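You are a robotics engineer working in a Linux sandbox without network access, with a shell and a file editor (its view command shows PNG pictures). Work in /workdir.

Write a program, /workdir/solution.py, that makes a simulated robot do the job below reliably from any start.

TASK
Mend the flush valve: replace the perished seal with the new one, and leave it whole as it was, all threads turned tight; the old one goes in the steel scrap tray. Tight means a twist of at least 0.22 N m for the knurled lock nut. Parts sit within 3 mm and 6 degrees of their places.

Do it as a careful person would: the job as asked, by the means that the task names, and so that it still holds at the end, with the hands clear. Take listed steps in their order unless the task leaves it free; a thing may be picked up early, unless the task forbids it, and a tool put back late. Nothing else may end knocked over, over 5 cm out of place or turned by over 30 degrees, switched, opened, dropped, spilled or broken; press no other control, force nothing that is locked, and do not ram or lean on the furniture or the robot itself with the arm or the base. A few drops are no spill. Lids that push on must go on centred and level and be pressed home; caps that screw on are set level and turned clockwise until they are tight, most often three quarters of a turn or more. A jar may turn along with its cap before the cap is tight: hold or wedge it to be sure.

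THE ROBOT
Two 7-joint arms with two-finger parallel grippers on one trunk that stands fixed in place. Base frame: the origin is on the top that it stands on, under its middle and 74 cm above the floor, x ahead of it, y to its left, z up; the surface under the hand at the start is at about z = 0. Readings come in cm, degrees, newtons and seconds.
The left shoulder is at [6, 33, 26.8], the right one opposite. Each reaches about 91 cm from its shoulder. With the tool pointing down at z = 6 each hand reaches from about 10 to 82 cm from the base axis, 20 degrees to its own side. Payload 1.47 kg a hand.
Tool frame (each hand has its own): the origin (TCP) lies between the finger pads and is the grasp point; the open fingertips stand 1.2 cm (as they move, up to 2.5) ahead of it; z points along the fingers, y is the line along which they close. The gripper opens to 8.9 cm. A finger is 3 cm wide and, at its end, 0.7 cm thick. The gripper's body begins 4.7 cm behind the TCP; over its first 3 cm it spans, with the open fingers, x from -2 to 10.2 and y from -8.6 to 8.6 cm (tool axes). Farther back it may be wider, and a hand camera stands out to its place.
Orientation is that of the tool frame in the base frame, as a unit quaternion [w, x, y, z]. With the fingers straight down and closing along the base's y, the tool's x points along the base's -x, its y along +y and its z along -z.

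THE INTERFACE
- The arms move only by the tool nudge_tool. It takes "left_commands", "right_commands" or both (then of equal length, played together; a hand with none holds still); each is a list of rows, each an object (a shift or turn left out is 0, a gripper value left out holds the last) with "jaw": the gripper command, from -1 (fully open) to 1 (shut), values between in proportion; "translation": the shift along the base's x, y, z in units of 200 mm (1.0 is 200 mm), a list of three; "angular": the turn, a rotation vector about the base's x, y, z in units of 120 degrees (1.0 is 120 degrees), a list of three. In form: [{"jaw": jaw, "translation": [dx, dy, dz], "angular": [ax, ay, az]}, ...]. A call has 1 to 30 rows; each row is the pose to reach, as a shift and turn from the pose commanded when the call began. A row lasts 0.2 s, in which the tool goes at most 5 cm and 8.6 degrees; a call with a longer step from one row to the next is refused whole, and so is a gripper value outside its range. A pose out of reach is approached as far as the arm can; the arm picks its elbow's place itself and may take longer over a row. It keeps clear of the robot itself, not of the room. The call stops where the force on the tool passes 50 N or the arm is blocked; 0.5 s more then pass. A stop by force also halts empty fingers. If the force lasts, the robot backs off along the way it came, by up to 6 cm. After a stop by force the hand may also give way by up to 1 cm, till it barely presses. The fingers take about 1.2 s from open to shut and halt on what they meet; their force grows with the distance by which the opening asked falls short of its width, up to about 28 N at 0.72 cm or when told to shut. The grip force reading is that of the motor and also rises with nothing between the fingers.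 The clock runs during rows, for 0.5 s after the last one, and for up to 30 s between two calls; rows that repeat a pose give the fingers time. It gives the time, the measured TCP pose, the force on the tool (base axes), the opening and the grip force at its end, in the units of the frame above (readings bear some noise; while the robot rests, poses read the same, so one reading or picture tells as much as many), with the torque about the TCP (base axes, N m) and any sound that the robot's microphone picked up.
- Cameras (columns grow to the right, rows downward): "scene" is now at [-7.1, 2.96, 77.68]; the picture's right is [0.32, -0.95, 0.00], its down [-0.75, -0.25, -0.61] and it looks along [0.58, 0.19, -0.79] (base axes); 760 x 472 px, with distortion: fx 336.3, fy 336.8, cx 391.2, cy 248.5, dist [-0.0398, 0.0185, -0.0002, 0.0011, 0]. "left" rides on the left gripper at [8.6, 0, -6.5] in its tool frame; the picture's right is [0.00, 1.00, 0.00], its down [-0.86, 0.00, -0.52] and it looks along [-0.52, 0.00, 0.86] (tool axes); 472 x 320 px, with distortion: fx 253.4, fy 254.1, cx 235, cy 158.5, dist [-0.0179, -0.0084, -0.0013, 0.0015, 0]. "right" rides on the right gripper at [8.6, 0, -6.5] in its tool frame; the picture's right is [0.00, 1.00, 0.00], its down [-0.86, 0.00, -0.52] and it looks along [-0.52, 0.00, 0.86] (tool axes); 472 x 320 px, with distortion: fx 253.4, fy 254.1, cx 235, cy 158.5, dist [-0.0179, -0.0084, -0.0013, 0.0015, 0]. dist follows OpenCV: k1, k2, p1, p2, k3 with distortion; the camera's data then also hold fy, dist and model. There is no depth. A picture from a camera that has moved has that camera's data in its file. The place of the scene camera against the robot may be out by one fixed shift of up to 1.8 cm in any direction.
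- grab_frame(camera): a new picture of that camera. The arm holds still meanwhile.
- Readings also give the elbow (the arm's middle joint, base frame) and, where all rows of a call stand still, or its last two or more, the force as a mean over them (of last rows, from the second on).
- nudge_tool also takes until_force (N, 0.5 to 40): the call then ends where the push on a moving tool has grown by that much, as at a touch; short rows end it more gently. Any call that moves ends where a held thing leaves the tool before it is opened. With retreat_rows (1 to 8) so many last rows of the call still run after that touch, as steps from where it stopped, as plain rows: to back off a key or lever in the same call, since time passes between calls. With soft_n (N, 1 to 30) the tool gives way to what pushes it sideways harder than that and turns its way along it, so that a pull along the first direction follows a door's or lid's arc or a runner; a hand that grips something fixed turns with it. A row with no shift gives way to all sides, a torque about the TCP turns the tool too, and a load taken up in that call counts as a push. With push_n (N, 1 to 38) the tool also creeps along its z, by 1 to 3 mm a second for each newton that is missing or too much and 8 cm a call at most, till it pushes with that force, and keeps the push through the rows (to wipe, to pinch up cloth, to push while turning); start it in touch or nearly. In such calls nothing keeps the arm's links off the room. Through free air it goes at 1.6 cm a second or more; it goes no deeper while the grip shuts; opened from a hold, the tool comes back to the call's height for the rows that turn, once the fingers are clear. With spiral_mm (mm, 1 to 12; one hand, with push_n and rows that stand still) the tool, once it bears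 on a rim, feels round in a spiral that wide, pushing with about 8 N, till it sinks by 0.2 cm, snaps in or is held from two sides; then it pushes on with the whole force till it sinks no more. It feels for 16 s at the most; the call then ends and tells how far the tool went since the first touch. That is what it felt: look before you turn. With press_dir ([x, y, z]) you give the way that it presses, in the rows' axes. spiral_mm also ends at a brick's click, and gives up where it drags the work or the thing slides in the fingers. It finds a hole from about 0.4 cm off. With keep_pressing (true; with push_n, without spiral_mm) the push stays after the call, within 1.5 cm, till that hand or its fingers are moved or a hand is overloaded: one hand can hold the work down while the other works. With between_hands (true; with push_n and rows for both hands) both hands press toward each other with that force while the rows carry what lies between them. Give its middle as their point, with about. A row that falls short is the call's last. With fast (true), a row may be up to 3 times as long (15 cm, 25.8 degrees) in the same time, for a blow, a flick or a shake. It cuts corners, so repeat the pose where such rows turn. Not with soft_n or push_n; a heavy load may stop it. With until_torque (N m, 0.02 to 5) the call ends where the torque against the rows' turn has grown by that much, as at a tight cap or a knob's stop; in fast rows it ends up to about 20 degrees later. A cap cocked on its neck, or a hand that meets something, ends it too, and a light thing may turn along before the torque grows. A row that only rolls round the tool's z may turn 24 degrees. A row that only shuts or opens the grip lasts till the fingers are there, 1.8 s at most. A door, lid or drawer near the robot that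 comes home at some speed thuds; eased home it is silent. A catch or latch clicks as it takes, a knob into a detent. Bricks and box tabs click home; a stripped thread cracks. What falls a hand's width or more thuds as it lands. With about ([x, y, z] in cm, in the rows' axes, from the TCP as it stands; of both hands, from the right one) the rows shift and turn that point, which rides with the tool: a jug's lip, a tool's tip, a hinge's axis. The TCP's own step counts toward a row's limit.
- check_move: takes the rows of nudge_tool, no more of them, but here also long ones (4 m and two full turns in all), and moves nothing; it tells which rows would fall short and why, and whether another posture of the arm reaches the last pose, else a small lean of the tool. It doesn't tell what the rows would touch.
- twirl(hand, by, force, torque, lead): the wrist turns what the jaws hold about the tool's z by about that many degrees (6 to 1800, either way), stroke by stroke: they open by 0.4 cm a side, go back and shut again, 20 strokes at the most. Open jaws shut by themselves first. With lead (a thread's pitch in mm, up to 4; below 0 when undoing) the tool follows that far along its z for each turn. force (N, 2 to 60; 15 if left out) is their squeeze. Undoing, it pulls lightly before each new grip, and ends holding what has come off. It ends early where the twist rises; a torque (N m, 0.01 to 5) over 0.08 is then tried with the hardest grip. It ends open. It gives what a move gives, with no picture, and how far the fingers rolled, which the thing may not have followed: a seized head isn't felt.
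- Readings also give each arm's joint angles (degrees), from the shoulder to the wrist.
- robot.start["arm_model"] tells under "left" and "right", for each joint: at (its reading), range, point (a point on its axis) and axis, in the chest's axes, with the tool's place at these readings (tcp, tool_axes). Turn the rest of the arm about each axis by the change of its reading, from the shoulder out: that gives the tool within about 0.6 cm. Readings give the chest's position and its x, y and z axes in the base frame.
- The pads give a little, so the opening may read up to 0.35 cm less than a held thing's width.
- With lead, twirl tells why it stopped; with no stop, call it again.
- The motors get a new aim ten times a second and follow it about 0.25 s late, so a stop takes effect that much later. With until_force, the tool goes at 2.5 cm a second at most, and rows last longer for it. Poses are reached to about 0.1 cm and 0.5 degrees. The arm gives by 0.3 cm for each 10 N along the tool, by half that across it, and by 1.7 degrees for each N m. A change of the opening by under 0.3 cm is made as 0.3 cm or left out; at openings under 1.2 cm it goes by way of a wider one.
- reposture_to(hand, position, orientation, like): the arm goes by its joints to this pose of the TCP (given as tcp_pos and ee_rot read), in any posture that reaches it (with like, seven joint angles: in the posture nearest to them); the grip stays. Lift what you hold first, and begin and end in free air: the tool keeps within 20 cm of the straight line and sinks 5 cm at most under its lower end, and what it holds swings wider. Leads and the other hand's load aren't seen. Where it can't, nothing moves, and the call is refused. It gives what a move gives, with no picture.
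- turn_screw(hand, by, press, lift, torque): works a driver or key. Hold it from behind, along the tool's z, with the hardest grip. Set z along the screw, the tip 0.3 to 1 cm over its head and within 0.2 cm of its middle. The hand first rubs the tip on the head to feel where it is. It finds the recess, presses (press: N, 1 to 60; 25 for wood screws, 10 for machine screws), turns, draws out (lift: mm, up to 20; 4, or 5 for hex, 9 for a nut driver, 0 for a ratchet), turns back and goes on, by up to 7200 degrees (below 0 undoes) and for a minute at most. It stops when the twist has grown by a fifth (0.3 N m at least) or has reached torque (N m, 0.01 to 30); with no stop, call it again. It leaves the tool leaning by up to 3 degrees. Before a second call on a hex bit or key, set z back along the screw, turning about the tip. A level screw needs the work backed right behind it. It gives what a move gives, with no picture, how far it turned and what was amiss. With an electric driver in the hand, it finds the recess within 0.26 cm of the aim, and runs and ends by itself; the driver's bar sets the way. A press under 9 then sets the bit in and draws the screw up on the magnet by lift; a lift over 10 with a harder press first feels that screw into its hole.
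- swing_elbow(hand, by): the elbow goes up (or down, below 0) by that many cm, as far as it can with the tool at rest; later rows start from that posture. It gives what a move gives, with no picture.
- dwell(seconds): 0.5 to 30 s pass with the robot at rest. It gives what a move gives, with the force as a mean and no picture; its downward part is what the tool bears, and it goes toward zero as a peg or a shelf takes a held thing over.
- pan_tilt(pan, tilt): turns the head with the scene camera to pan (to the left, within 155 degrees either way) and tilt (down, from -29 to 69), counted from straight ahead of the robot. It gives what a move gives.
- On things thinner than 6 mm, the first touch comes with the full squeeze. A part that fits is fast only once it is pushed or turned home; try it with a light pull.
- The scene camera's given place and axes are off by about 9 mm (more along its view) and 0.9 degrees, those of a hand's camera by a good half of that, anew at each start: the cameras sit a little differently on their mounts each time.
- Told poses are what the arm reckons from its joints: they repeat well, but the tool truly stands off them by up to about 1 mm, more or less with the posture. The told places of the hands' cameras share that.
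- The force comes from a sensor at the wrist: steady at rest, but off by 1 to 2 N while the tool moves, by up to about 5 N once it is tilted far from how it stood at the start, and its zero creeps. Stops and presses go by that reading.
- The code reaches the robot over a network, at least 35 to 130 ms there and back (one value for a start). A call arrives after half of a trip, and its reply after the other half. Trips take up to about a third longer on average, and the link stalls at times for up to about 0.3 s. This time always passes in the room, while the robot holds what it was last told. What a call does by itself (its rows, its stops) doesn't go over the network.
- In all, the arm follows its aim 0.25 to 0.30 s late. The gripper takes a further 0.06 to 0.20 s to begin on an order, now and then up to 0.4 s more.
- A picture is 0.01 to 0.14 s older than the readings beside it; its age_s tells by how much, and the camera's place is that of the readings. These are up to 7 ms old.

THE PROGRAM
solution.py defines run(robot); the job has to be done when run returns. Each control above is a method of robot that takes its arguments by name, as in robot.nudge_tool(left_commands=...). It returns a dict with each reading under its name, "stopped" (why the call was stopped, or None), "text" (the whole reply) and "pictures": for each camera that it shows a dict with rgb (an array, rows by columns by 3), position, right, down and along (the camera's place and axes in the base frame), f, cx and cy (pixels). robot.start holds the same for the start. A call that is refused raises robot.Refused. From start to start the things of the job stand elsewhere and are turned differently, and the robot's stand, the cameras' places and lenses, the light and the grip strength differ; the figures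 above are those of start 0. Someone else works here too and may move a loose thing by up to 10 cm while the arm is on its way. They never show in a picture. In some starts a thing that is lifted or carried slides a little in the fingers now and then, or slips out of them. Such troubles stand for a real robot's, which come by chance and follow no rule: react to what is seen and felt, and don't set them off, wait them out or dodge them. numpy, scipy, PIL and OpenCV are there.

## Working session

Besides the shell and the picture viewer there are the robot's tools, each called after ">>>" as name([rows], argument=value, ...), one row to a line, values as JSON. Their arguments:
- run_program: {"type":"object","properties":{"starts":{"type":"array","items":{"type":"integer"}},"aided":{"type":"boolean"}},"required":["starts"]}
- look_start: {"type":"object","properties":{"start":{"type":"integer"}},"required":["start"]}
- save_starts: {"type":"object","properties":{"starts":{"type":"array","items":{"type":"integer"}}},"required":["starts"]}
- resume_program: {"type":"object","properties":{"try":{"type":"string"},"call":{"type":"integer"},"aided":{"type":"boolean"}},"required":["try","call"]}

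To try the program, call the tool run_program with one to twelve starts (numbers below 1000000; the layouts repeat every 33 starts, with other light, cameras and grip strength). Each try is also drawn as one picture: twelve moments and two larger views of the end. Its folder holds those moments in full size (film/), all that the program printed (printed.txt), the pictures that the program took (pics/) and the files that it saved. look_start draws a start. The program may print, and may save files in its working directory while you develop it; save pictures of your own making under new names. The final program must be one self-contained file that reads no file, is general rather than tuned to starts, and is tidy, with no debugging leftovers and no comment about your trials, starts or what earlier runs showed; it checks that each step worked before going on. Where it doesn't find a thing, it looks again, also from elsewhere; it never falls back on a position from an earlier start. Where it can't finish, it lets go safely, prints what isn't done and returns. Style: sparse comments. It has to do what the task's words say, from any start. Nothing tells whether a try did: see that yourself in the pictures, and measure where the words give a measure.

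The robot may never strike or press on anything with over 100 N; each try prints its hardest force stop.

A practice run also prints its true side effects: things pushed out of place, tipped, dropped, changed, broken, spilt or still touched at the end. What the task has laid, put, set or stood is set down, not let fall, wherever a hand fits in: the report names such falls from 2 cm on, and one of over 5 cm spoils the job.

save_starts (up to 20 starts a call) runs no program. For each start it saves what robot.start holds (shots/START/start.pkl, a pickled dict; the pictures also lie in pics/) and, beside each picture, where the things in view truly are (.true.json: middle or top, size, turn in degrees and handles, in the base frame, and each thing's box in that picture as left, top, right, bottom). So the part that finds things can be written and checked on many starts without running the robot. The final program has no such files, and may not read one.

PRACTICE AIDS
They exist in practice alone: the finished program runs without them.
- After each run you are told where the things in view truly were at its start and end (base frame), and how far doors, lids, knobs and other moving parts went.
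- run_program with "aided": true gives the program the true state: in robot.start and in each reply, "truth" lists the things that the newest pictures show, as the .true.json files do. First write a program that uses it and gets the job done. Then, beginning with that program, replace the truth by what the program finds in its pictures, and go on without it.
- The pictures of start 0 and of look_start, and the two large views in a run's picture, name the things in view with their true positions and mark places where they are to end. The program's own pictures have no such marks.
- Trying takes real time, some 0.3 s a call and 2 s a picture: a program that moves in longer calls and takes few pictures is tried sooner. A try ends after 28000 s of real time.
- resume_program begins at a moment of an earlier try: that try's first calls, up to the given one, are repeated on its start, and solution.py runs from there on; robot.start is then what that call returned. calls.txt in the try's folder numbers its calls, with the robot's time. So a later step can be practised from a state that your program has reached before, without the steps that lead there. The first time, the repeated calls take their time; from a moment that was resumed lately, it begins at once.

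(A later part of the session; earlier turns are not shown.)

```bash
cd /workdir; mkdir -p dev; cat > dev/list.py <<'E'
import json,pickle,glob,os,sys
for s in range(33):
    if not os.path.exists(f'shots/{s}'): continue
    T={}
    for c in ('scene','left','right'):
        for t in json.load(open(f'shots/{s}/pics/000_{c}.true.json'))['things']:
            T.setdefault(t['name'],t)
    d=pickle.load(open(f'shots/{s}/start.pkl','rb'))
    print('==',s,'L',d['left_tcp_pos'],'R',d['right_tcp_pos'],d['head pan, tilt'], d['chest position'])
    for n,t in T.items():
        print('    ',n,t.get('centre',t.get('top')),t.get('size'),t.get('yaw'),t.get('foot_top_z'))
E
python3 dev/list.py | head -330
```

```text
== 0 L [33.97, 31.43, 34.83] R [38.99, 3.62, 35.49] [18.4, 52.2] [-0.0, -0.01, 26.8]
     flush valve base [48.2, 24.7, 8.1] [9.4, 9.4, 16.1] 177.0 [0.0, 16.1]
     new seal [25.1, 28.5, 2.3] [4.7, 4.7, 0.5] 179.0 [2.0, 2.5]
     overflow tube [48.2, 24.7, 8.2] [4.4, 4.4, 9.0] 177.0 [3.7, 12.7]
     valve float [48.2, 24.7, 6.0] [4.3, 4.3, 3.6] 177.0 [4.2, 7.8]
     valve housing [48.2, 24.7, 7.8] [5.8, 5.8, 13.2] 177.0 [1.2, 14.4]
     knurled lock nut [48.2, 24.7, 15.2] [3.4, 3.4, 1.6] 177.0 [14.4, 16.0]
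     perished seal [48.2, 24.7, 3.5] [4.7, 4.7, 0.5] 177.0 [3.2, 3.7]
     scrap [78.9, 28.2, 0.4] [12.4, 10.4] 154.0 None
     valve leaflet [53.8, -13.7, 13.3] [42.0, 19.3, 26.5] 172.0 [0.0, 26.5]
     seal board [25.1, 28.5, 1.4] [11.0, 11.0, 2.8] 179.0 [0.0, 2.8]
     small t-shirt [13.9, -12.8, 3.2] None None None
== 1 L [28.19, 40.12, 27.68] R [38.77, 5.74, 28.03] [32.8, 67.0] [-0.02, 0.0, 26.81]
     flush valve base [15.8, 16.5, 8.1] [9.4, 9.4, 16.1] -160.0 [0.0, 16.1]
     new seal [13.7, -0.2, 2.3] [4.7, 4.7, 0.5] -57.0 [2.0, 2.5]
     valve housing [15.8, 16.5, 7.8] [5.8, 5.8, 13.2] -160.0 [1.2, 14.4]
     knurled lock nut [15.8, 16.5, 15.2] [3.4, 3.4, 1.6] -160.0 [14.4, 16.0]
     valve leaflet [47.2, 22.9, 13.3] [42.0, 19.3, 26.5] -75.0 [0.0, 26.5]
     small t-shirt [42.8, -16.1, 3.2] None None None
     steel scrap tray [12.4, 56.1, 1.4] [13.0, 11.0, 2.8] -59.0 [0.0, 2.8]
     purple towel [40.8, 62.3, 1.8] None None None
     seal board [13.7, -0.2, 1.4] [11.0, 11.0, 2.8] -57.0 [0.0, 2.8]
== 2 L [45.32, 47.61, 26.92] R [46.29, -0.27, 35.87] [16.9, 52.2] [-0.01, -0.0, 26.8]
     flush valve base [49.4, 26.3, 8.1] [9.4, 9.4, 16.1] 158.0 [0.0, 16.1]
     new seal [29.4, 18.7, 2.3] [4.7, 4.7, 0.5] -169.0 [2.0, 2.5]
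     overflow tube [49.4, 26.3, 8.2] [4.4, 4.4, 9.0] 158.0 [3.7, 12.7]
     valve float [49.4, 26.3, 6.0] [4.3, 4.3, 3.6] 158.0 [4.2, 7.8]
     valve housing [49.4, 26.3, 7.8] [5.8, 5.8, 13.2] 158.0 [1.2, 14.4]
     knurled lock nut [49.4, 26.3, 15.2] [3.4, 3.4, 1.6] 158.0 [14.4, 16.0]
     perished seal [49.4, 26.3, 3.5] [4.7, 4.7, 0.5] 158.0 [3.2, 3.7]
     scrap [77.5, 11.9, 0.4] [12.4, 10.4] 166.0 None
     valve leaflet [50.7, -15.2, 13.3] [42.0, 19.3, 26.5] 164.0 [0.0, 26.5]
     seal board [29.4, 18.7, 1.4] [11.0, 11.0, 2.8] -169.0 [0.0, 2.8]
== 3 L [39.47, 41.39, 27.59] R [46.22, 2.19, 28.79] [9.1, 68.5] [-0.01, -0.02, 26.81]
     flush valve base [10.7, 15.7, 8.1] [9.4, 9.4, 16.1] 91.0 [0.0, 16.1]
     valve housing [10.7, 15.7, 7.8] [5.8, 5.8, 13.2] 91.0 [1.2, 14.4]
     knurled lock nut [10.7, 15.7, 15.2] [3.4, 3.4, 1.6] 91.0 [14.4, 16.0]
     scrap [28.0, -15.3, 0.4] [12.4, 10.4] 109.0 None
     steel scrap tray [28.0, -15.3, 1.4] [13.0, 11.0, 2.8] 109.0 [0.0, 2.8]
== 4 L [39.02, -3.14, 29.3] R [41.33, -49.85, 25.95] [-18.5, 66.6] [0.01, -0.01, 26.8]
     flush valve base [8.0, -17.1, 8.1] [9.4, 9.4, 16.1] -130.0 [0.0, 16.1]
     valve housing [8.0, -17.1, 7.8] [5.8, 5.8, 13.2] -130.0 [1.2, 14.4]
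     knurled lock nut [8.0, -17.1, 15.2] [3.4, 3.4, 1.6] -130.0 [14.4, 16.0]
     perished seal [8.0, -17.1, 3.5] [4.7, 4.7, 0.5] -130.0 [3.2, 3.7]
     scrap [10.9, 10.9, 0.4] [12.4, 10.4] -90.0 None
     small t-shirt [42.8, -56.1, 3.2] None None None
     valve leaflet [45.2, -19.1, 13.3] [42.0, 19.3, 26.5] -81.0 [0.0, 26.5]
     purple towel [40.8, 22.2, 1.8] None None None
     steel scrap tray [10.9, 10.9, 1.4] [13.0, 11.0, 2.8] -90.0 [0.0, 2.8]
== 5 L [44.04, 41.3, 32.23] R [39.03, 2.98, 30.1] [40.8, 58.0] [0.0, -0.0, 26.83]
     flush valve base [51.1, 23.5, 8.1] [9.4, 9.4, 16.1] 127.0 [0.0, 16.1]
     new seal [20.8, 23.1, 2.3] [4.7, 4.7, 0.5] -172.0 [2.0, 2.5]
     overflow tube [51.1, 23.5, 8.2] [4.4, 4.4, 9.0] 127.0 [3.7, 12.7]
     valve float [51.1, 23.5, 6.0] [4.3, 4.3, 3.6] 127.0 [4.2, 7.8]
     valve housing [51.1, 23.5, 7.8] [5.8, 5.8, 13.2] 127.0 [1.2, 14.4]
     knurled lock nut [51.1, 23.5, 15.2] [3.4, 3.4, 1.6] 127.0 [14.4, 16.0]
     perished seal [51.1, 23.5, 3.5] [4.7, 4.7, 0.5] 127.0 [3.2, 3.7]
     scrap [83.3, 28.3, 0.4] [12.4, 10.4] -168.0 None
     valve leaflet [57.6, -17.8, 13.3] [42.0, 19.3, 26.5] 169.0 [0.0, 26.5]
     small t-shirt [13.9, -12.8, 3.2] None None None
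     seal board [20.8, 23.1, 1.4] [11.0, 11.0, 2.8] -172.0 [0.0, 2.8]
== 6 L [44.04, 34.88, 28.49] R [37.58, -10.96, 32.32] [30.4, 50.9] [0.01, 0.01, 26.8]
     flush valve base [46.0, 11.9, 8.1] [9.4, 9.4, 16.1] 113.0 [0.0, 16.1]
     new seal [26.3, 21.1, 2.3] [4.7, 4.7, 0.5] 153.0 [2.0, 2.5]
     overflow tube [46.0, 11.9, 8.2] [4.4, 4.4, 9.0] 113.0 [3.7, 12.7]
     valve float [46.0, 11.9, 6.0] [4.3, 4.3, 3.6] 113.0 [4.2, 7.8]
     valve housing [46.0, 11.9, 7.8] [5.8, 5.8, 13.2] 113.0 [1.2, 14.4]
     knurled lock nut [46.0, 11.9, 15.2] [3.4, 3.4, 1.6] 113.0 [14.4, 16.0]
     perished seal [46.0, 11.9, 3.5] [4.7, 4.7, 0.5] 113.0 [3.2, 3.7]
     scrap [78.3, 7.4, 0.4] [12.4, 10.4] -170.0 None
     valve leaflet [55.5, -14.6, 13.3] [42.0, 19.3, 26.5] -173.0 [0.0, 26.5]
     seal board [26.3, 21.1, 1.4] [11.0, 11.0, 2.8] 153.0 [0.0, 2.8]
     small t-shirt [13.9, -12.8, 3.2] None None None
== 7 L [38.87, -4.5, 29.87] R [40.93, -42.93, 30.35] [-23.0, 71.6] [0.0, -0.01, 26.8]
     flush valve base [3.0, -19.4, 8.1] [9.4, 9.4, 16.1] -99.0 [0.0, 16.1]
     valve housing [3.0, -19.4, 7.8] [5.8, 5.8, 13.2] -99.0 [1.2, 14.4]
     knurled lock nut [3.0, -19.4, 15.2] [3.4, 3.4, 1.6] -99.0 [14.4, 16.0]
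     scrap [17.6, 6.4, 0.4] [12.4, 10.4] -76.0 None
     valve leaflet [39.7, -27.4, 13.3] [42.0, 19.3, 26.5] -93.0 [0.0, 26.5]
     small t-shirt [37.8, -61.1, 3.2] None None None
     purple towel [35.8, 17.3, 1.8] None None None
     steel scrap tray [17.6, 6.4, 1.4] [13.0, 11.0, 2.8] -76.0 [0.0, 2.8]
     seal board [9.2, -52.4, 1.4] [11.0, 11.0, 2.8] -112.0 [0.0, 2.8]
== 8 L [42.91, 31.75, 29.21] R [38.56, -6.94, 28.66] [16.5, 51.7] [0.02, -0.0, 26.79]
     flush valve base [39.5, 5.7, 8.1] [9.4, 9.4, 16.1] 137.0 [0.0, 16.1]
     new seal [24.6, 28.1, 2.3] [4.7, 4.7, 0.5] -166.0 [2.0, 2.5]
     overflow tube [39.5, 5.7, 8.2] [4.4, 4.4, 9.0] 137.0 [3.7, 12.7]
     valve float [39.5, 5.7, 6.0] [4.3, 4.3, 3.6] 137.0 [4.2, 7.8]
     valve housing [39.5, 5.7, 7.8] [5.8, 5.8, 13.2] 137.0 [1.2, 14.4]
     knurled lock nut [39.5, 5.7, 15.2] [3.4, 3.4, 1.6] 137.0 [14.4, 16.0]
     perished seal [39.5, 5.7, 3.5] [4.7, 4.7, 0.5] 137.0 [3.2, 3.7]
     scrap [82.5, 27.5, 0.4] [12.4, 10.4] -163.0 None
     valve leaflet [57.6, -15.8, 13.3] [42.0, 19.3, 26.5] 174.0 [0.0, 26.5]
     seal board [24.6, 28.1, 1.4] [11.0, 11.0, 2.8] -166.0 [0.0, 2.8]
     small t-shirt [13.9, -12.8, 3.2] None None None
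== 9 L [43.79, 35.66, 29.47] R [46.27, -0.54, 36.23] [8.4, 54.0] [0.0, 0.01, 26.79]
     flush valve base [39.4, 12.9, 8.1] [9.4, 9.4, 16.1] -164.0 [0.0, 16.1]
     new seal [27.0, 27.1, 2.3] [4.7, 4.7, 0.5] 166.0 [2.0, 2.5]
     overflow tube [39.4, 12.9, 8.2] [4.4, 4.4, 9.0] -164.0 [3.7, 12.7]
     valve float [39.4, 12.9, 6.0] [4.3, 4.3, 3.6] -164.0 [4.2, 7.8]
     valve housing [39.4, 12.9, 7.8] [5.8, 5.8, 13.2] -164.0 [1.2, 14.4]
     knurled lock nut [39.4, 12.9, 15.2] [3.4, 3.4, 1.6] -164.0 [14.4, 16.0]
     perished seal [39.4, 12.9, 3.5] [4.7, 4.7, 0.5] -164.0 [3.2, 3.7]
     scrap [85.5, 27.5, 0.4] [12.4, 10.4] 170.0 None
     valve leaflet [54.1, -18.3, 13.3] [42.0, 19.3, 26.5] 173.0 [0.0, 26.5]
     seal board [27.0, 27.1, 1.4] [11.0, 11.0, 2.8] 166.0 [0.0, 2.8]
== 10 L [44.85, 36.39, 28.86] R [38.44, -7.36, 31.55] [25.1, 53.8] [-0.01, 0.0, 26.81]
     flush valve base [46.1, 6.4, 8.1] [9.4, 9.4, 16.1] 122.0 [0.0, 16.1]
     new seal [26.1, 29.5, 2.3] [4.7, 4.7, 0.5] -168.0 [2.0, 2.5]
     overflow tube [46.1, 6.4, 8.2] [4.4, 4.4, 9.0] 122.0 [3.7, 12.7]
     valve float [46.1, 6.4, 6.0] [4.3, 4.3, 3.6] 122.0 [4.2, 7.8]
     valve housing [46.1, 6.4, 7.8] [5.8, 5.8, 13.2] 122.0 [1.2, 14.4]
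     knurled lock nut [46.1, 6.4, 15.2] [3.4, 3.4, 1.6] 122.0 [14.4, 16.0]
     perished seal [46.1, 6.4, 3.5] [4.7, 4.7, 0.5] 122.0 [3.2, 3.7]
     scrap [78.1, 31.9, 0.4] [12.4, 10.4] -179.0 None
     valve leaflet [52.4, -17.4, 13.3] [42.0, 19.3, 26.5] 172.0 [0.0, 26.5]
     seal board [26.1, 29.5, 1.4] [11.0, 11.0, 2.8] -168.0 [0.0, 2.8]
     small t-shirt [13.9, -12.8, 3.2] None None None
     steel scrap tray [78.1, 31.9, 1.4] [13.0, 11.0, 2.8] -179.0 [0.0, 2.8]
== 11 L [38.07, 26.19, 30.32] R [45.58, -8.1, 27.01] [16.5, 52.1] [0.01, 0.0, 26.8]
     flush valve base [42.8, 11.7, 8.1] [9.4, 9.4, 16.1] 127.0 [0.0, 16.1]
     new seal [23.9, 25.0, 2.3] [4.7, 4.7, 0.5] 162.0 [2.0, 2.5]
     overflow tube [42.8, 11.7, 8.2] [4.4, 4.4, 9.0] 127.0 [3.7, 12.7]
     valve float [42.8, 11.7, 6.0] [4.3, 4.3, 3.6] 127.0 [4.2, 7.8]
     valve housing [42.8, 11.7, 7.8] [5.8, 5.8, 13.2] 127.0 [1.2, 14.4]
     knurled lock nut [42.8, 11.7, 15.2] [3.4, 3.4, 1.6] 127.0 [14.4, 16.0]
     perished seal [42.8, 11.7, 3.5] [4.7, 4.7, 0.5] 127.0 [3.2, 3.7]
     scrap [85.6, 13.3, 0.4] [12.4, 10.4] 157.0 None
     valve leaflet [52.6, -14.1, 13.3] [42.0, 19.3, 26.5] -177.0 [0.0, 26.5]
     seal board [23.9, 25.0, 1.4] [11.0, 11.0, 2.8] 162.0 [0.0, 2.8]
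     small t-shirt [13.9, -12.8, 3.2] None None None
== 12 L [41.49, 41.82, 35.26] R [46.12, -4.19, 36.26] [13.3, 52.6] [-0.01, -0.0, 26.81]
     flush valve base [39.3, 22.9, 8.1] [9.4, 9.4, 16.1] -142.0 [0.0, 16.1]
     new seal [22.3, 30.1, 2.3] [4.7, 4.7, 0.5] 158.0 [2.0, 2.5]
     overflow tube [39.3, 22.9, 8.2] [4.4, 4.4, 9.0] -142.0 [3.7, 12.7]
     valve float [39.3, 22.9, 6.0] [4.3, 4.3, 3.6] -142.0 [4.2, 7.8]
     valve housing [39.3, 22.9, 7.8] [5.8, 5.8, 13.2] -142.0 [1.2, 14.4]
     knurled lock nut [39.3, 22.9, 15.2] [3.4, 3.4, 1.6] -142.0 [14.4, 16.0]
     perished seal [39.3, 22.9, 3.5] [4.7, 4.7, 0.5] -142.0 [3.2, 3.7]
     scrap [84.5, 10.2, 0.4] [12.4, 10.4] 179.0 None
     valve leaflet [55.4, -17.0, 13.3] [42.0, 19.3, 26.5] 163.0 [0.0, 26.5]
     seal board [22.3, 30.1, 1.4] [11.0, 11.0, 2.8] 158.0 [0.0, 2.8]
== 13 L [31.83, -3.7, 36.7] R [6.82, -73.03, 29.43] [-26.7, 65.9] [-0.01, 0.02, 26.81]
     flush valve base [22.9, -40.3, 8.1] [9.4, 9.4, 16.1] -130.0 [0.0, 16.1]
     new seal [4.9, -50.1, 2.3] [4.7, 4.7, 0.5] -114.0 [2.0, 2.5]
     overflow tube [22.9, -40.3, 8.2] [4.4, 4.4, 9.0] -130.0 [3.7, 12.7]
     valve float [22.9, -40.3, 6.0] [4.3, 4.3, 3.6] -130.0 [4.2, 7.8]
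     valve housing [22.9, -40.3, 7.8] [5.8, 5.8, 13.2] -130.0 [1.2, 14.4]
     knurled lock nut [22.9, -40.3, 15.2] [3.4, 3.4, 1.6] -130.0 [14.4, 16.0]
     perished seal [22.9, -40.3, 3.5] [4.7, 4.7, 0.5] -130.0 [3.2, 3.7]
     scrap [13.4, 9.5, 0.4] [12.4, 10.4] -76.0 None
     valve leaflet [42.9, -24.1, 13.3] [42.0, 19.3, 26.5] -96.0 [0.0, 26.5]
     seal board [4.9, -50.1, 1.4] [11.0, 11.0, 2.8] -114.0 [0.0, 2.8]
     purple towel [35.8, 17.2, 1.8] None None None
     small t-shirt [37.8, -61.1, 3.2] None None None
     steel scrap tray [13.4, 9.5, 1.4] [13.0, 11.0, 2.8] -76.0 [0.0, 2.8]
== 14 L [37.27, 27.43, 30.97] R [52.88, -6.79, 35.11] [38.4, 55.7] [-0.01, 0.0, 26.79]
     flush valve base [45.3, 18.9, 8.1] [9.4, 9.4, 16.1] -155.0 [0.0, 16.1]
     new seal [22.6, 14.1, 2.3] [4.7, 4.7, 0.5] -145.0 [2.0, 2.5]
     overflow tube [45.3, 18.9, 8.2] [4.4, 4.4, 9.0] -155.0 [3.7, 12.7]
     valve float [45.3, 18.9, 6.0] [4.3, 4.3, 3.6] -155.0 [4.2, 7.8]
     valve housing [45.3, 18.9, 7.8] [5.8, 5.8, 13.2] -155.0 [1.2, 14.4]
     knurled lock nut [45.3, 18.9, 15.2] [3.4, 3.4, 1.6] -155.0 [14.4, 16.0]
     perished seal [45.3, 18.9, 3.5] [4.7, 4.7, 0.5] -155.0 [3.2, 3.7]
     scrap [79.1, 11.2, 0.4] [12.4, 10.4] -179.0 None
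     valve leaflet [52.0, -14.9, 13.3] [42.0, 19.3, 26.5] 174.0 [0.0, 26.5]
     seal board [22.6, 14.1, 1.4] [11.0, 11.0, 2.8] -145.0 [0.0, 2.8]
== 15 L [46.25, -1.58, 35.37] R [38.26, -51.4, 29.86] [-28.3, 68.8] [0.0, -0.01, 26.8]
     flush valve base [21.1, -23.6, 8.1] [9.4, 9.4, 16.1] -127.0 [0.0, 16.1]
     valve housing [21.1, -23.6, 7.8] [5.8, 5.8, 13.2] -127.0 [1.2, 14.4]
     knurled lock nut [21.1, -23.6, 15.2] [3.4, 3.4, 1.6] -127.0 [14.4, 16.0]
     perished seal [21.1, -23.6, 3.5] [4.7, 4.7, 0.5] -127.0 [3.2, 3.7]
     scrap [13.4, 10.4, 0.4] [12.4, 10.4] -68.0 None
     small t-shirt [42.8, -56.1, 3.2] None None None
     valve leaflet [46.1, -18.3, 13.3] [42.0, 19.3, 26.5] -83.0 [0.0, 26.5]
     seal board [13.8, -51.9, 1.4] [11.0, 11.0, 2.8] -119.0 [0.0, 2.8]
     purple towel [40.8, 22.3, 1.8] None None None
== 16 L [49.66, 42.84, 29.78] R [56.13, -5.46, 27.38] [22.4, 50.8] [-0.0, -0.0, 26.81]
     flush valve base [47.1, 19.1, 8.1] [9.4, 9.4, 16.1] 165.0 [0.0, 16.1]
     new seal [25.0, 25.3, 2.3] [4.7, 4.7, 0.5] 166.0 [2.0, 2.5]
     overflow tube [47.1, 19.1, 8.2] [4.4, 4.4, 9.0] 165.0 [3.7, 12.7]
     valve float [47.1, 19.1, 6.0] [4.3, 4.3, 3.6] 165.0 [4.2, 7.8]
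     valve housing [47.1, 19.1, 7.8] [5.8, 5.8, 13.2] 165.0 [1.2, 14.4]
     knurled lock nut [47.1, 19.1, 15.2] [3.4, 3.4, 1.6] 165.0 [14.4, 16.0]
     perished seal [47.1, 19.1, 3.5] [4.7, 4.7, 0.5] 165.0 [3.2, 3.7]
     scrap [84.2, 30.4, 0.4] [12.4, 10.4] 172.0 None
     valve leaflet [51.0, -15.4, 13.3] [42.0, 19.3, 26.5] 171.0 [0.0, 26.5]
     seal board [25.0, 25.3, 1.4] [11.0, 11.0, 2.8] 166.0 [0.0, 2.8]
     purple towel [92.3, -10.8, 1.8] None None None
== 17 L [38.89, -4.56, 30.5] R [40.3, -49.9, 28.77] [-13.6, 71.8] [-0.0, 0.0, 26.79]
     flush valve base [3.6, -11.0, 8.1] [9.4, 9.4, 16.1] 178.0 [0.0, 16.1]
     new seal [7.2, -50.4, 2.3] [4.7, 4.7, 0.5] -62.0 [2.0, 2.5]
     valve housing [3.6, -11.0, 7.8] [5.8, 5.8, 13.2] 178.0 [1.2, 14.4]
     knurled lock nut [3.6, -11.0, 15.2] [3.4, 3.4, 1.6] 178.0 [14.4, 16.0]
     scrap [1.3, 14.8, 0.4] [12.4, 10.4] -99.0 None
     valve leaflet [44.7, -13.5, 13.3] [42.0, 19.3, 26.5] -75.0 [0.0, 26.5]
     small t-shirt [42.8, -56.1, 3.2] None None None
     purple towel [40.8, 22.3, 1.8] None None None
     seal board [7.2, -50.4, 1.4] [11.0, 11.0, 2.8] -62.0 [0.0, 2.8]
== 18 L [38.86, -4.9, 28.37] R [33.98, -51.76, 36.74] [-38.3, 65.4] [-0.01, -0.01, 26.82]
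     flush valve base [7.3, -18.4, 8.1] [9.4, 9.4, 16.1] -124.0 [0.0, 16.1]
     new seal [0.8, -54.0, 2.3] [4.7, 4.7, 0.5] -98.0 [2.0, 2.5]
     valve housing [7.3, -18.4, 7.8] [5.8, 5.8, 13.2] -124.0 [1.2, 14.4]
     knurled lock nut [7.3, -18.4, 15.2] [3.4, 3.4, 1.6] -124.0 [14.4, 16.0]
     scrap [11.9, 12.7, 0.4] [12.4, 10.4] -115.0 None
     valve leaflet [41.3, -27.3, 13.3] [42.0, 19.3, 26.5] -70.0 [0.0, 26.5]
     purple towel [35.8, 17.2, 1.8] None None None
     small t-shirt [37.8, -61.1, 3.2] None None None
     steel scrap tray [11.9, 12.7, 1.4] [13.0, 11.0, 2.8] -115.0 [0.0, 2.8]
== 19 L [38.72, -5.89, 33.32] R [41.14, -42.66, 27.34] [-16.5, 69.0] [0.01, 0.01, 26.8]
     flush valve base [16.7, -21.9, 8.1] [9.4, 9.4, 16.1] -47.0 [0.0, 16.1]
     valve housing [16.7, -21.9, 7.8] [5.8, 5.8, 13.2] -47.0 [1.2, 14.4]
     knurled lock nut [16.7, -21.9, 15.2] [3.4, 3.4, 1.6] -47.0 [14.4, 16.0]
     perished seal [16.7, -21.9, 3.5] [4.7, 4.7, 0.5] -47.0 [3.2, 3.7]
     scrap [7.8, 14.4, 0.4] [12.4, 10.4] -119.0 None
     small t-shirt [42.8, -56.1, 3.2] None None None
     valve leaflet [46.0, -22.0, 13.3] [42.0, 19.3, 26.5] -87.0 [0.0, 26.5]
     purple towel [40.8, 22.3, 1.8] None None None
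     seal board [8.3, -47.5, 1.4] [11.0, 11.0, 2.8] -127.0 [0.0, 2.8]
== 20 L [46.21, -2.25, 26.92] R [36.68, -55.5, 36.67] [-23.1, 64.5] [-0.01, 0.0, 26.81]
     flush valve base [23.9, -28.8, 8.1] [9.4, 9.4, 16.1] -81.0 [0.0, 16.1]
     valve housing [23.9, -28.8, 7.8] [5.8, 5.8, 13.2] -81.0 [1.2, 14.4]
     knurled lock nut [23.9, -28.8, 15.2] [3.4, 3.4, 1.6] -81.0 [14.4, 16.0]
     perished seal [23.9, -28.8, 3.5] [4.7, 4.7, 0.5] -81.0 [3.2, 3.7]
     scrap [21.0, 8.5, 0.4] [12.4, 10.4] -84.0 None
     valve leaflet [47.2, -21.4, 13.3] [42.0, 19.3, 26.5] -86.0 [0.0, 26.5]
     small t-shirt [42.8, -56.1, 3.2] None None None
     purple towel [40.8, 22.2, 1.8] None None None
     steel scrap tray [21.0, 8.5, 1.4] [13.0, 11.0, 2.8] -84.0 [0.0, 2.8]
== 21 L [46.23, -1.47, 31.8] R [6.81, -73.03, 30.37] [-33.4, 66.1] [-0.02, 0.0, 26.8]
     flush valve base [22.2, -34.4, 8.1] [9.4, 9.4, 16.1] -101.0 [0.0, 16.1]
     new seal [6.7, -45.8, 2.3] [4.7, 4.7, 0.5] -85.0 [2.0, 2.5]
     overflow tube [22.2, -34.4, 8.2] [4.4, 4.4, 9.0] -101.0 [3.7, 12.7]
     valve float [22.2, -34.4, 6.0] [4.3, 4.3, 3.6] -101.0 [4.2, 7.8]
     valve housing [22.2, -34.4, 7.8] [5.8, 5.8, 13.2] -101.0 [1.2, 14.4]
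     perished seal [22.2, -34.4, 3.5] [4.7, 4.7, 0.5] -101.0 [3.2, 3.7]
     scrap [4.6, 14.5, 0.4] [12.4, 10.4] -86.0 None
     valve leaflet [44.4, -18.4, 13.3] [42.0, 19.3, 26.5] -84.0 [0.0, 26.5]
     purple towel [40.8, 22.2, 1.8] None None None
     seal board [6.7, -45.8, 1.4] [11.0, 11.0, 2.8] -85.0 [0.0, 2.8]
== 22 L [38.33, 25.83, 30.49] R [38.73, -6.26, 33.91] [15.8, 53.8] [0.01, -0.0, 26.8]
     flush valve base [41.1, 9.2, 8.1] [9.4, 9.4, 16.1] -156.0 [0.0, 16.1]
     new seal [21.1, 18.9, 2.3] [4.7, 4.7, 0.5] -149.0 [2.0, 2.5]
     overflow tube [41.1, 9.2, 8.2] [4.4, 4.4, 9.0] -156.0 [3.7, 12.7]
     valve float [41.1, 9.2, 6.0] [4.3, 4.3, 3.6] -156.0 [4.2, 7.8]
     valve housing [41.1, 9.2, 7.8] [5.8, 5.8, 13.2] -156.0 [1.2, 14.4]
     knurled lock nut [41.1, 9.2, 15.2] [3.4, 3.4, 1.6] -156.0 [14.4, 16.0]
     perished seal [41.1, 9.2, 3.5] [4.7, 4.7, 0.5] -156.0 [3.2, 3.7]
     scrap [87.2, 12.3, 0.4] [12.4, 10.4] -156.0 None
     valve leaflet [53.4, -13.8, 13.3] [42.0, 19.3, 26.5] -172.0 [0.0, 26.5]
     seal board [21.1, 18.9, 1.4] [11.0, 11.0, 2.8] -149.0 [0.0, 2.8]
     small t-shirt [13.9, -12.8, 3.2] None None None
== 23 L [41.16, 34.14, 30.03] R [46.21, 2.59, 30.73] [30.3, 52.1] [-0.01, 0.02, 26.78]
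     flush valve base [38.5, 19.5, 8.1] [9.4, 9.4, 16.1] -141.0 [0.0, 16.1]
     new seal [22.6, 21.6, 2.3] [4.7, 4.7, 0.5] -162.0 [2.0, 2.5]
     overflow tube [38.5, 19.5, 8.2] [4.4, 4.4, 9.0] -141.0 [3.7, 12.7]
     valve float [38.5, 19.5, 6.0] [4.3, 4.3, 3.6] -141.0 [4.2, 7.8]
     valve housing [38.5, 19.5, 7.8] [5.8, 5.8, 13.2] -141.0 [1.2, 14.4]
     knurled lock nut [38.5, 19.5, 15.2] [3.4, 3.4, 1.6] -141.0 [14.4, 16.0]
     perished seal [38.5, 19.5, 3.5] [4.7, 4.7, 0.5] -141.0 [3.2, 3.7]
     scrap [78.4, 10.3, 0.4] [12.4, 10.4] 171.0 None
     valve leaflet [57.4, -16.6, 13.3] [42.0, 19.3, 26.5] -175.0 [0.0, 26.5]
     seal board [22.6, 21.6, 1.4] [11.0, 11.0, 2.8] -162.0 [0.0, 2.8]
     steel scrap tray [78.4, 10.3, 1.4] [13.0, 11.0, 2.8] 171.0 [0.0, 2.8]
== 24 L [40.07, 34.39, 30.95] R [39.06, -3.18, 31.68] [10.1, 52.5] [-0.01, -0.01, 26.82]
     flush valve base [45.3, 19.8, 8.1] [9.4, 9.4, 16.1] -144.0 [0.0, 16.1]
     new seal [28.1, 29.2, 2.3] [4.7, 4.7, 0.5] 144.0 [2.0, 2.5]
     overflow tube [45.3, 19.8, 8.2] [4.4, 4.4, 9.0] -144.0 [3.7, 12.7]
     valve float [45.3, 19.8, 6.0] [4.3, 4.3, 3.6] -144.0 [4.2, 7.8]
     valve housing [45.3, 19.8, 7.8] [5.8, 5.8, 13.2] -144.0 [1.2, 14.4]
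     knurled lock nut [45.3, 19.8, 15.2] [3.4, 3.4, 1.6] -144.0 [14.4, 16.0]
     perished seal [45.3, 19.8, 3.5] [4.7, 4.7, 0.5] -144.0 [3.2, 3.7]
     scrap [81.8, 7.6, 0.4] [12.4, 10.4] 155.0 None
     valve leaflet [59.7, -13.7, 13.3] [42.0, 19.3, 26.5] 180.0 [0.0, 26.5]
     seal board [28.1, 29.2, 1.4] [11.0, 11.0, 2.8] 144.0 [0.0, 2.8]
     small t-shirt [13.9, -12.8, 3.2] None None None
== 25 L [46.2, -2.56, 32.79] R [37.04, -52.26, 32.77] [-24.9, 68.8] [-0.02, -0.03, 26.8]
     flush valve base [23.8, -30.8, 8.1] [9.4, 9.4, 16.1] -50.0 [0.0, 16.1]
     new seal [2.1, -47.3, 2.3] [4.7, 4.7, 0.5] -90.0 [2.0, 2.5]
     overflow tube [23.8, -30.8, 8.2] [4.4, 4.4, 9.0] -50.0 [3.7, 12.7]
     valve float [23.8, -30.8, 6.0] [4.3, 4.3, 3.6] -50.0 [4.2, 7.8]
     valve housing [23.8, -30.8, 7.8] [5.8, 5.8, 13.2] -50.0 [1.2, 14.4]
     knurled lock nut [23.8, -30.8, 15.2] [3.4, 3.4, 1.6] -50.0 [14.4, 16.0]
     perished seal [23.8, -30.8, 3.5] [4.7, 4.7, 0.5] -50.0 [3.2, 3.7]
     scrap [7.0, 13.9, 0.4] [12.4, 10.4] -97.0 None
     small t-shirt [42.8, -56.1, 3.2] None None None
     valve leaflet [45.7, -20.2, 13.3] [42.0, 19.3, 26.5] -83.0 [0.0, 26.5]
     purple towel [40.8, 22.2, 1.8] None None None
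== 27 L [39.9, 43.01, 28.92] R [45.66, 7.54, 27.69] [19.2, 69.9] [0.0, -0.01, 26.8]
     flush valve base [1.6, 17.8, 8.1] [9.4, 9.4, 16.1] -43.0 [0.0, 16.1]
     new seal [15.9, -18.4, 2.3] [4.7, 4.7, 0.5] -61.0 [2.0, 2.5]
     valve housing [1.6, 17.8, 7.8] [5.8, 5.8, 13.2] -43.0 [1.2, 14.4]
     knurled lock nut [1.6, 17.8, 15.2] [3.4, 3.4, 1.6] -43.0 [14.4, 16.0]
     valve leaflet [44.2, 9.0, 13.3] [42.0, 19.3, 26.5] -84.0 [0.0, 26.5]
     purple towel [40.8, 52.3, 1.8] None None None
     small t-shirt [42.8, -26.1, 3.2] None None None
== 28 L [35.4, 29.83, 32.29] R [38.04, -9.12, 31.35] [15.2, 51.7] [-0.0, 0.01, 26.8]
     flush valve base [52.1, 12.6, 8.1] [9.4, 9.4, 16.1] -104.0 [0.0, 16.1]
     new seal [26.8, 29.6, 2.3] [4.7, 4.7, 0.5] -162.0 [2.0, 2.5]
     overflow tube [52.1, 12.6, 8.2] [4.4, 4.4, 9.0] -104.0 [3.7, 12.7]
     valve float [52.1, 12.6, 6.0] [4.3, 4.3, 3.6] -104.0 [4.2, 7.8]
     valve housing [52.1, 12.6, 7.8] [5.8, 5.8, 13.2] -104.0 [1.2, 14.4]
     knurled lock nut [52.1, 12.6, 15.2] [3.4, 3.4, 1.6] -104.0 [14.4, 16.0]
     perished seal [52.1, 12.6, 3.5] [4.7, 4.7, 0.5] -104.0 [3.2, 3.7]
     scrap [80.9, 13.5, 0.4] [12.4, 10.4] -147.0 None
     valve leaflet [48.9, -15.0, 13.3] [42.0, 19.3, 26.5] 173.0 [0.0, 26.5]
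     seal board [26.8, 29.6, 1.4] [11.0, 11.0, 2.8] -162.0 [0.0, 2.8]
     small t-shirt [13.9, -12.8, 3.2] None None None
== 29 L [35.89, 37.41, 36.19] R [46.21, -2.62, 34.8] [19.1, 53.6] [-0.0, 0.01, 26.81]
     flush valve base [42.1, 24.1, 8.1] [9.4, 9.4, 16.1] -168.0 [0.0, 16.1]
     new seal [26.2, 15.5, 2.3] [4.7, 4.7, 0.5] 168.0 [2.0, 2.5]
     overflow tube [42.1, 24.1, 8.2] [4.4, 4.4, 9.0] -168.0 [3.7, 12.7]
     valve float [42.1, 24.1, 6.0] [4.3, 4.3, 3.6] -168.0 [4.2, 7.8]
     valve housing [42.1, 24.1, 7.8] [5.8, 5.8, 13.2] -168.0 [1.2, 14.4]
     knurled lock nut [42.1, 24.1, 15.2] [3.4, 3.4, 1.6] -168.0 [14.4, 16.0]
     perished seal [42.1, 24.1, 3.5] [4.7, 4.7, 0.5] -168.0 [3.2, 3.7]
     scrap [86.2, 11.2, 0.4] [12.4, 10.4] 174.0 None
     valve leaflet [55.6, -17.4, 13.3] [42.0, 19.3, 26.5] 160.0 [0.0, 26.5]
     seal board [26.2, 15.5, 1.4] [11.0, 11.0, 2.8] 168.0 [0.0, 2.8]
== 30 L [40.23, 22.83, 26.52] R [37.78, -10.31, 29.06] [27.8, 46.7] [0.0, 0.0, 26.8]
     flush valve base [57.1, 11.1, 8.1] [9.4, 9.4, 16.1] 137.0 [0.0, 16.1]
     new seal [26.9, 23.1, 2.3] [4.7, 4.7, 0.5] 170.0 [2.0, 2.5]
     overflow tube [57.1, 11.1, 8.2] [4.4, 4.4, 9.0] 137.0 [3.7, 12.7]
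     valve float [57.1, 11.1, 6.0] [4.3, 4.3, 3.6] 137.0 [4.2, 7.8]
     valve housing [57.1, 11.1, 7.8] [5.8, 5.8, 13.2] 137.0 [1.2, 14.4]
     knurled lock nut [57.1, 11.1, 15.2] [3.4, 3.4, 1.6] 137.0 [14.4, 16.0]
     perished seal [57.1, 11.1, 3.5] [4.7, 4.7, 0.5] 137.0 [3.2, 3.7]
     scrap [86.0, 15.1, 0.4] [12.4, 10.4] -170.0 None
     seal board [26.9, 23.1, 1.4] [11.0, 11.0, 2.8] 170.0 [0.0, 2.8]
     valve leaflet [58.5, -15.0, 13.3] [42.0, 19.3, 26.5] -176.0 [0.0, 26.5]
```

```bash
cd /workdir; cat > dev/mont.py <<'E'
import sys,cv2,numpy as np
def mont(files,out,cols=2,scale=1.0,labels=None):
    ims=[cv2.imread(f) if isinstance(f,str) else f for f in files]
    ims=[cv2.resize(i,None,fx=scale,fy=scale,interpolation=cv2.INTER_CUBIC if scale>1 else cv2.INTER_AREA) for i in ims]
    h=max(i.shape[0] for i in ims); w=max(i.shape[1] for i in ims)
    rows=(len(ims)+cols-1)//cols
    M=np.zeros((rows*h,cols*w,3),np.uint8)
    for k,i in enumerate(ims):
        r,c=divmod(k,cols)
        M[r*h:r*h+i.shape[0],c*w:c*w+i.shape[1]]=i
        lab=labels[k] if labels else (files[k][-28:] if isinstance(files[k],str) else str(k))
        cv2.putText(M,str(lab),(c*w+3,r*h+12),0,0.42,(0,255,0),1)
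    cv2.imwrite(out,M)
if __name__=='__main__':
    mont(sys.argv[4:],sys.argv[1],int(sys.argv[2]),float(sys.argv[3]))
E
python3 dev/mont.py /tmp/m.png 2 1 shots/{1,3,4,7,13,27}/pics/000_scene.png; python3 dev/mont.py /tmp/m2.png 2 2 shots/{0,2,8,9}/pics/000_right.png
```

```text
(no output)
```

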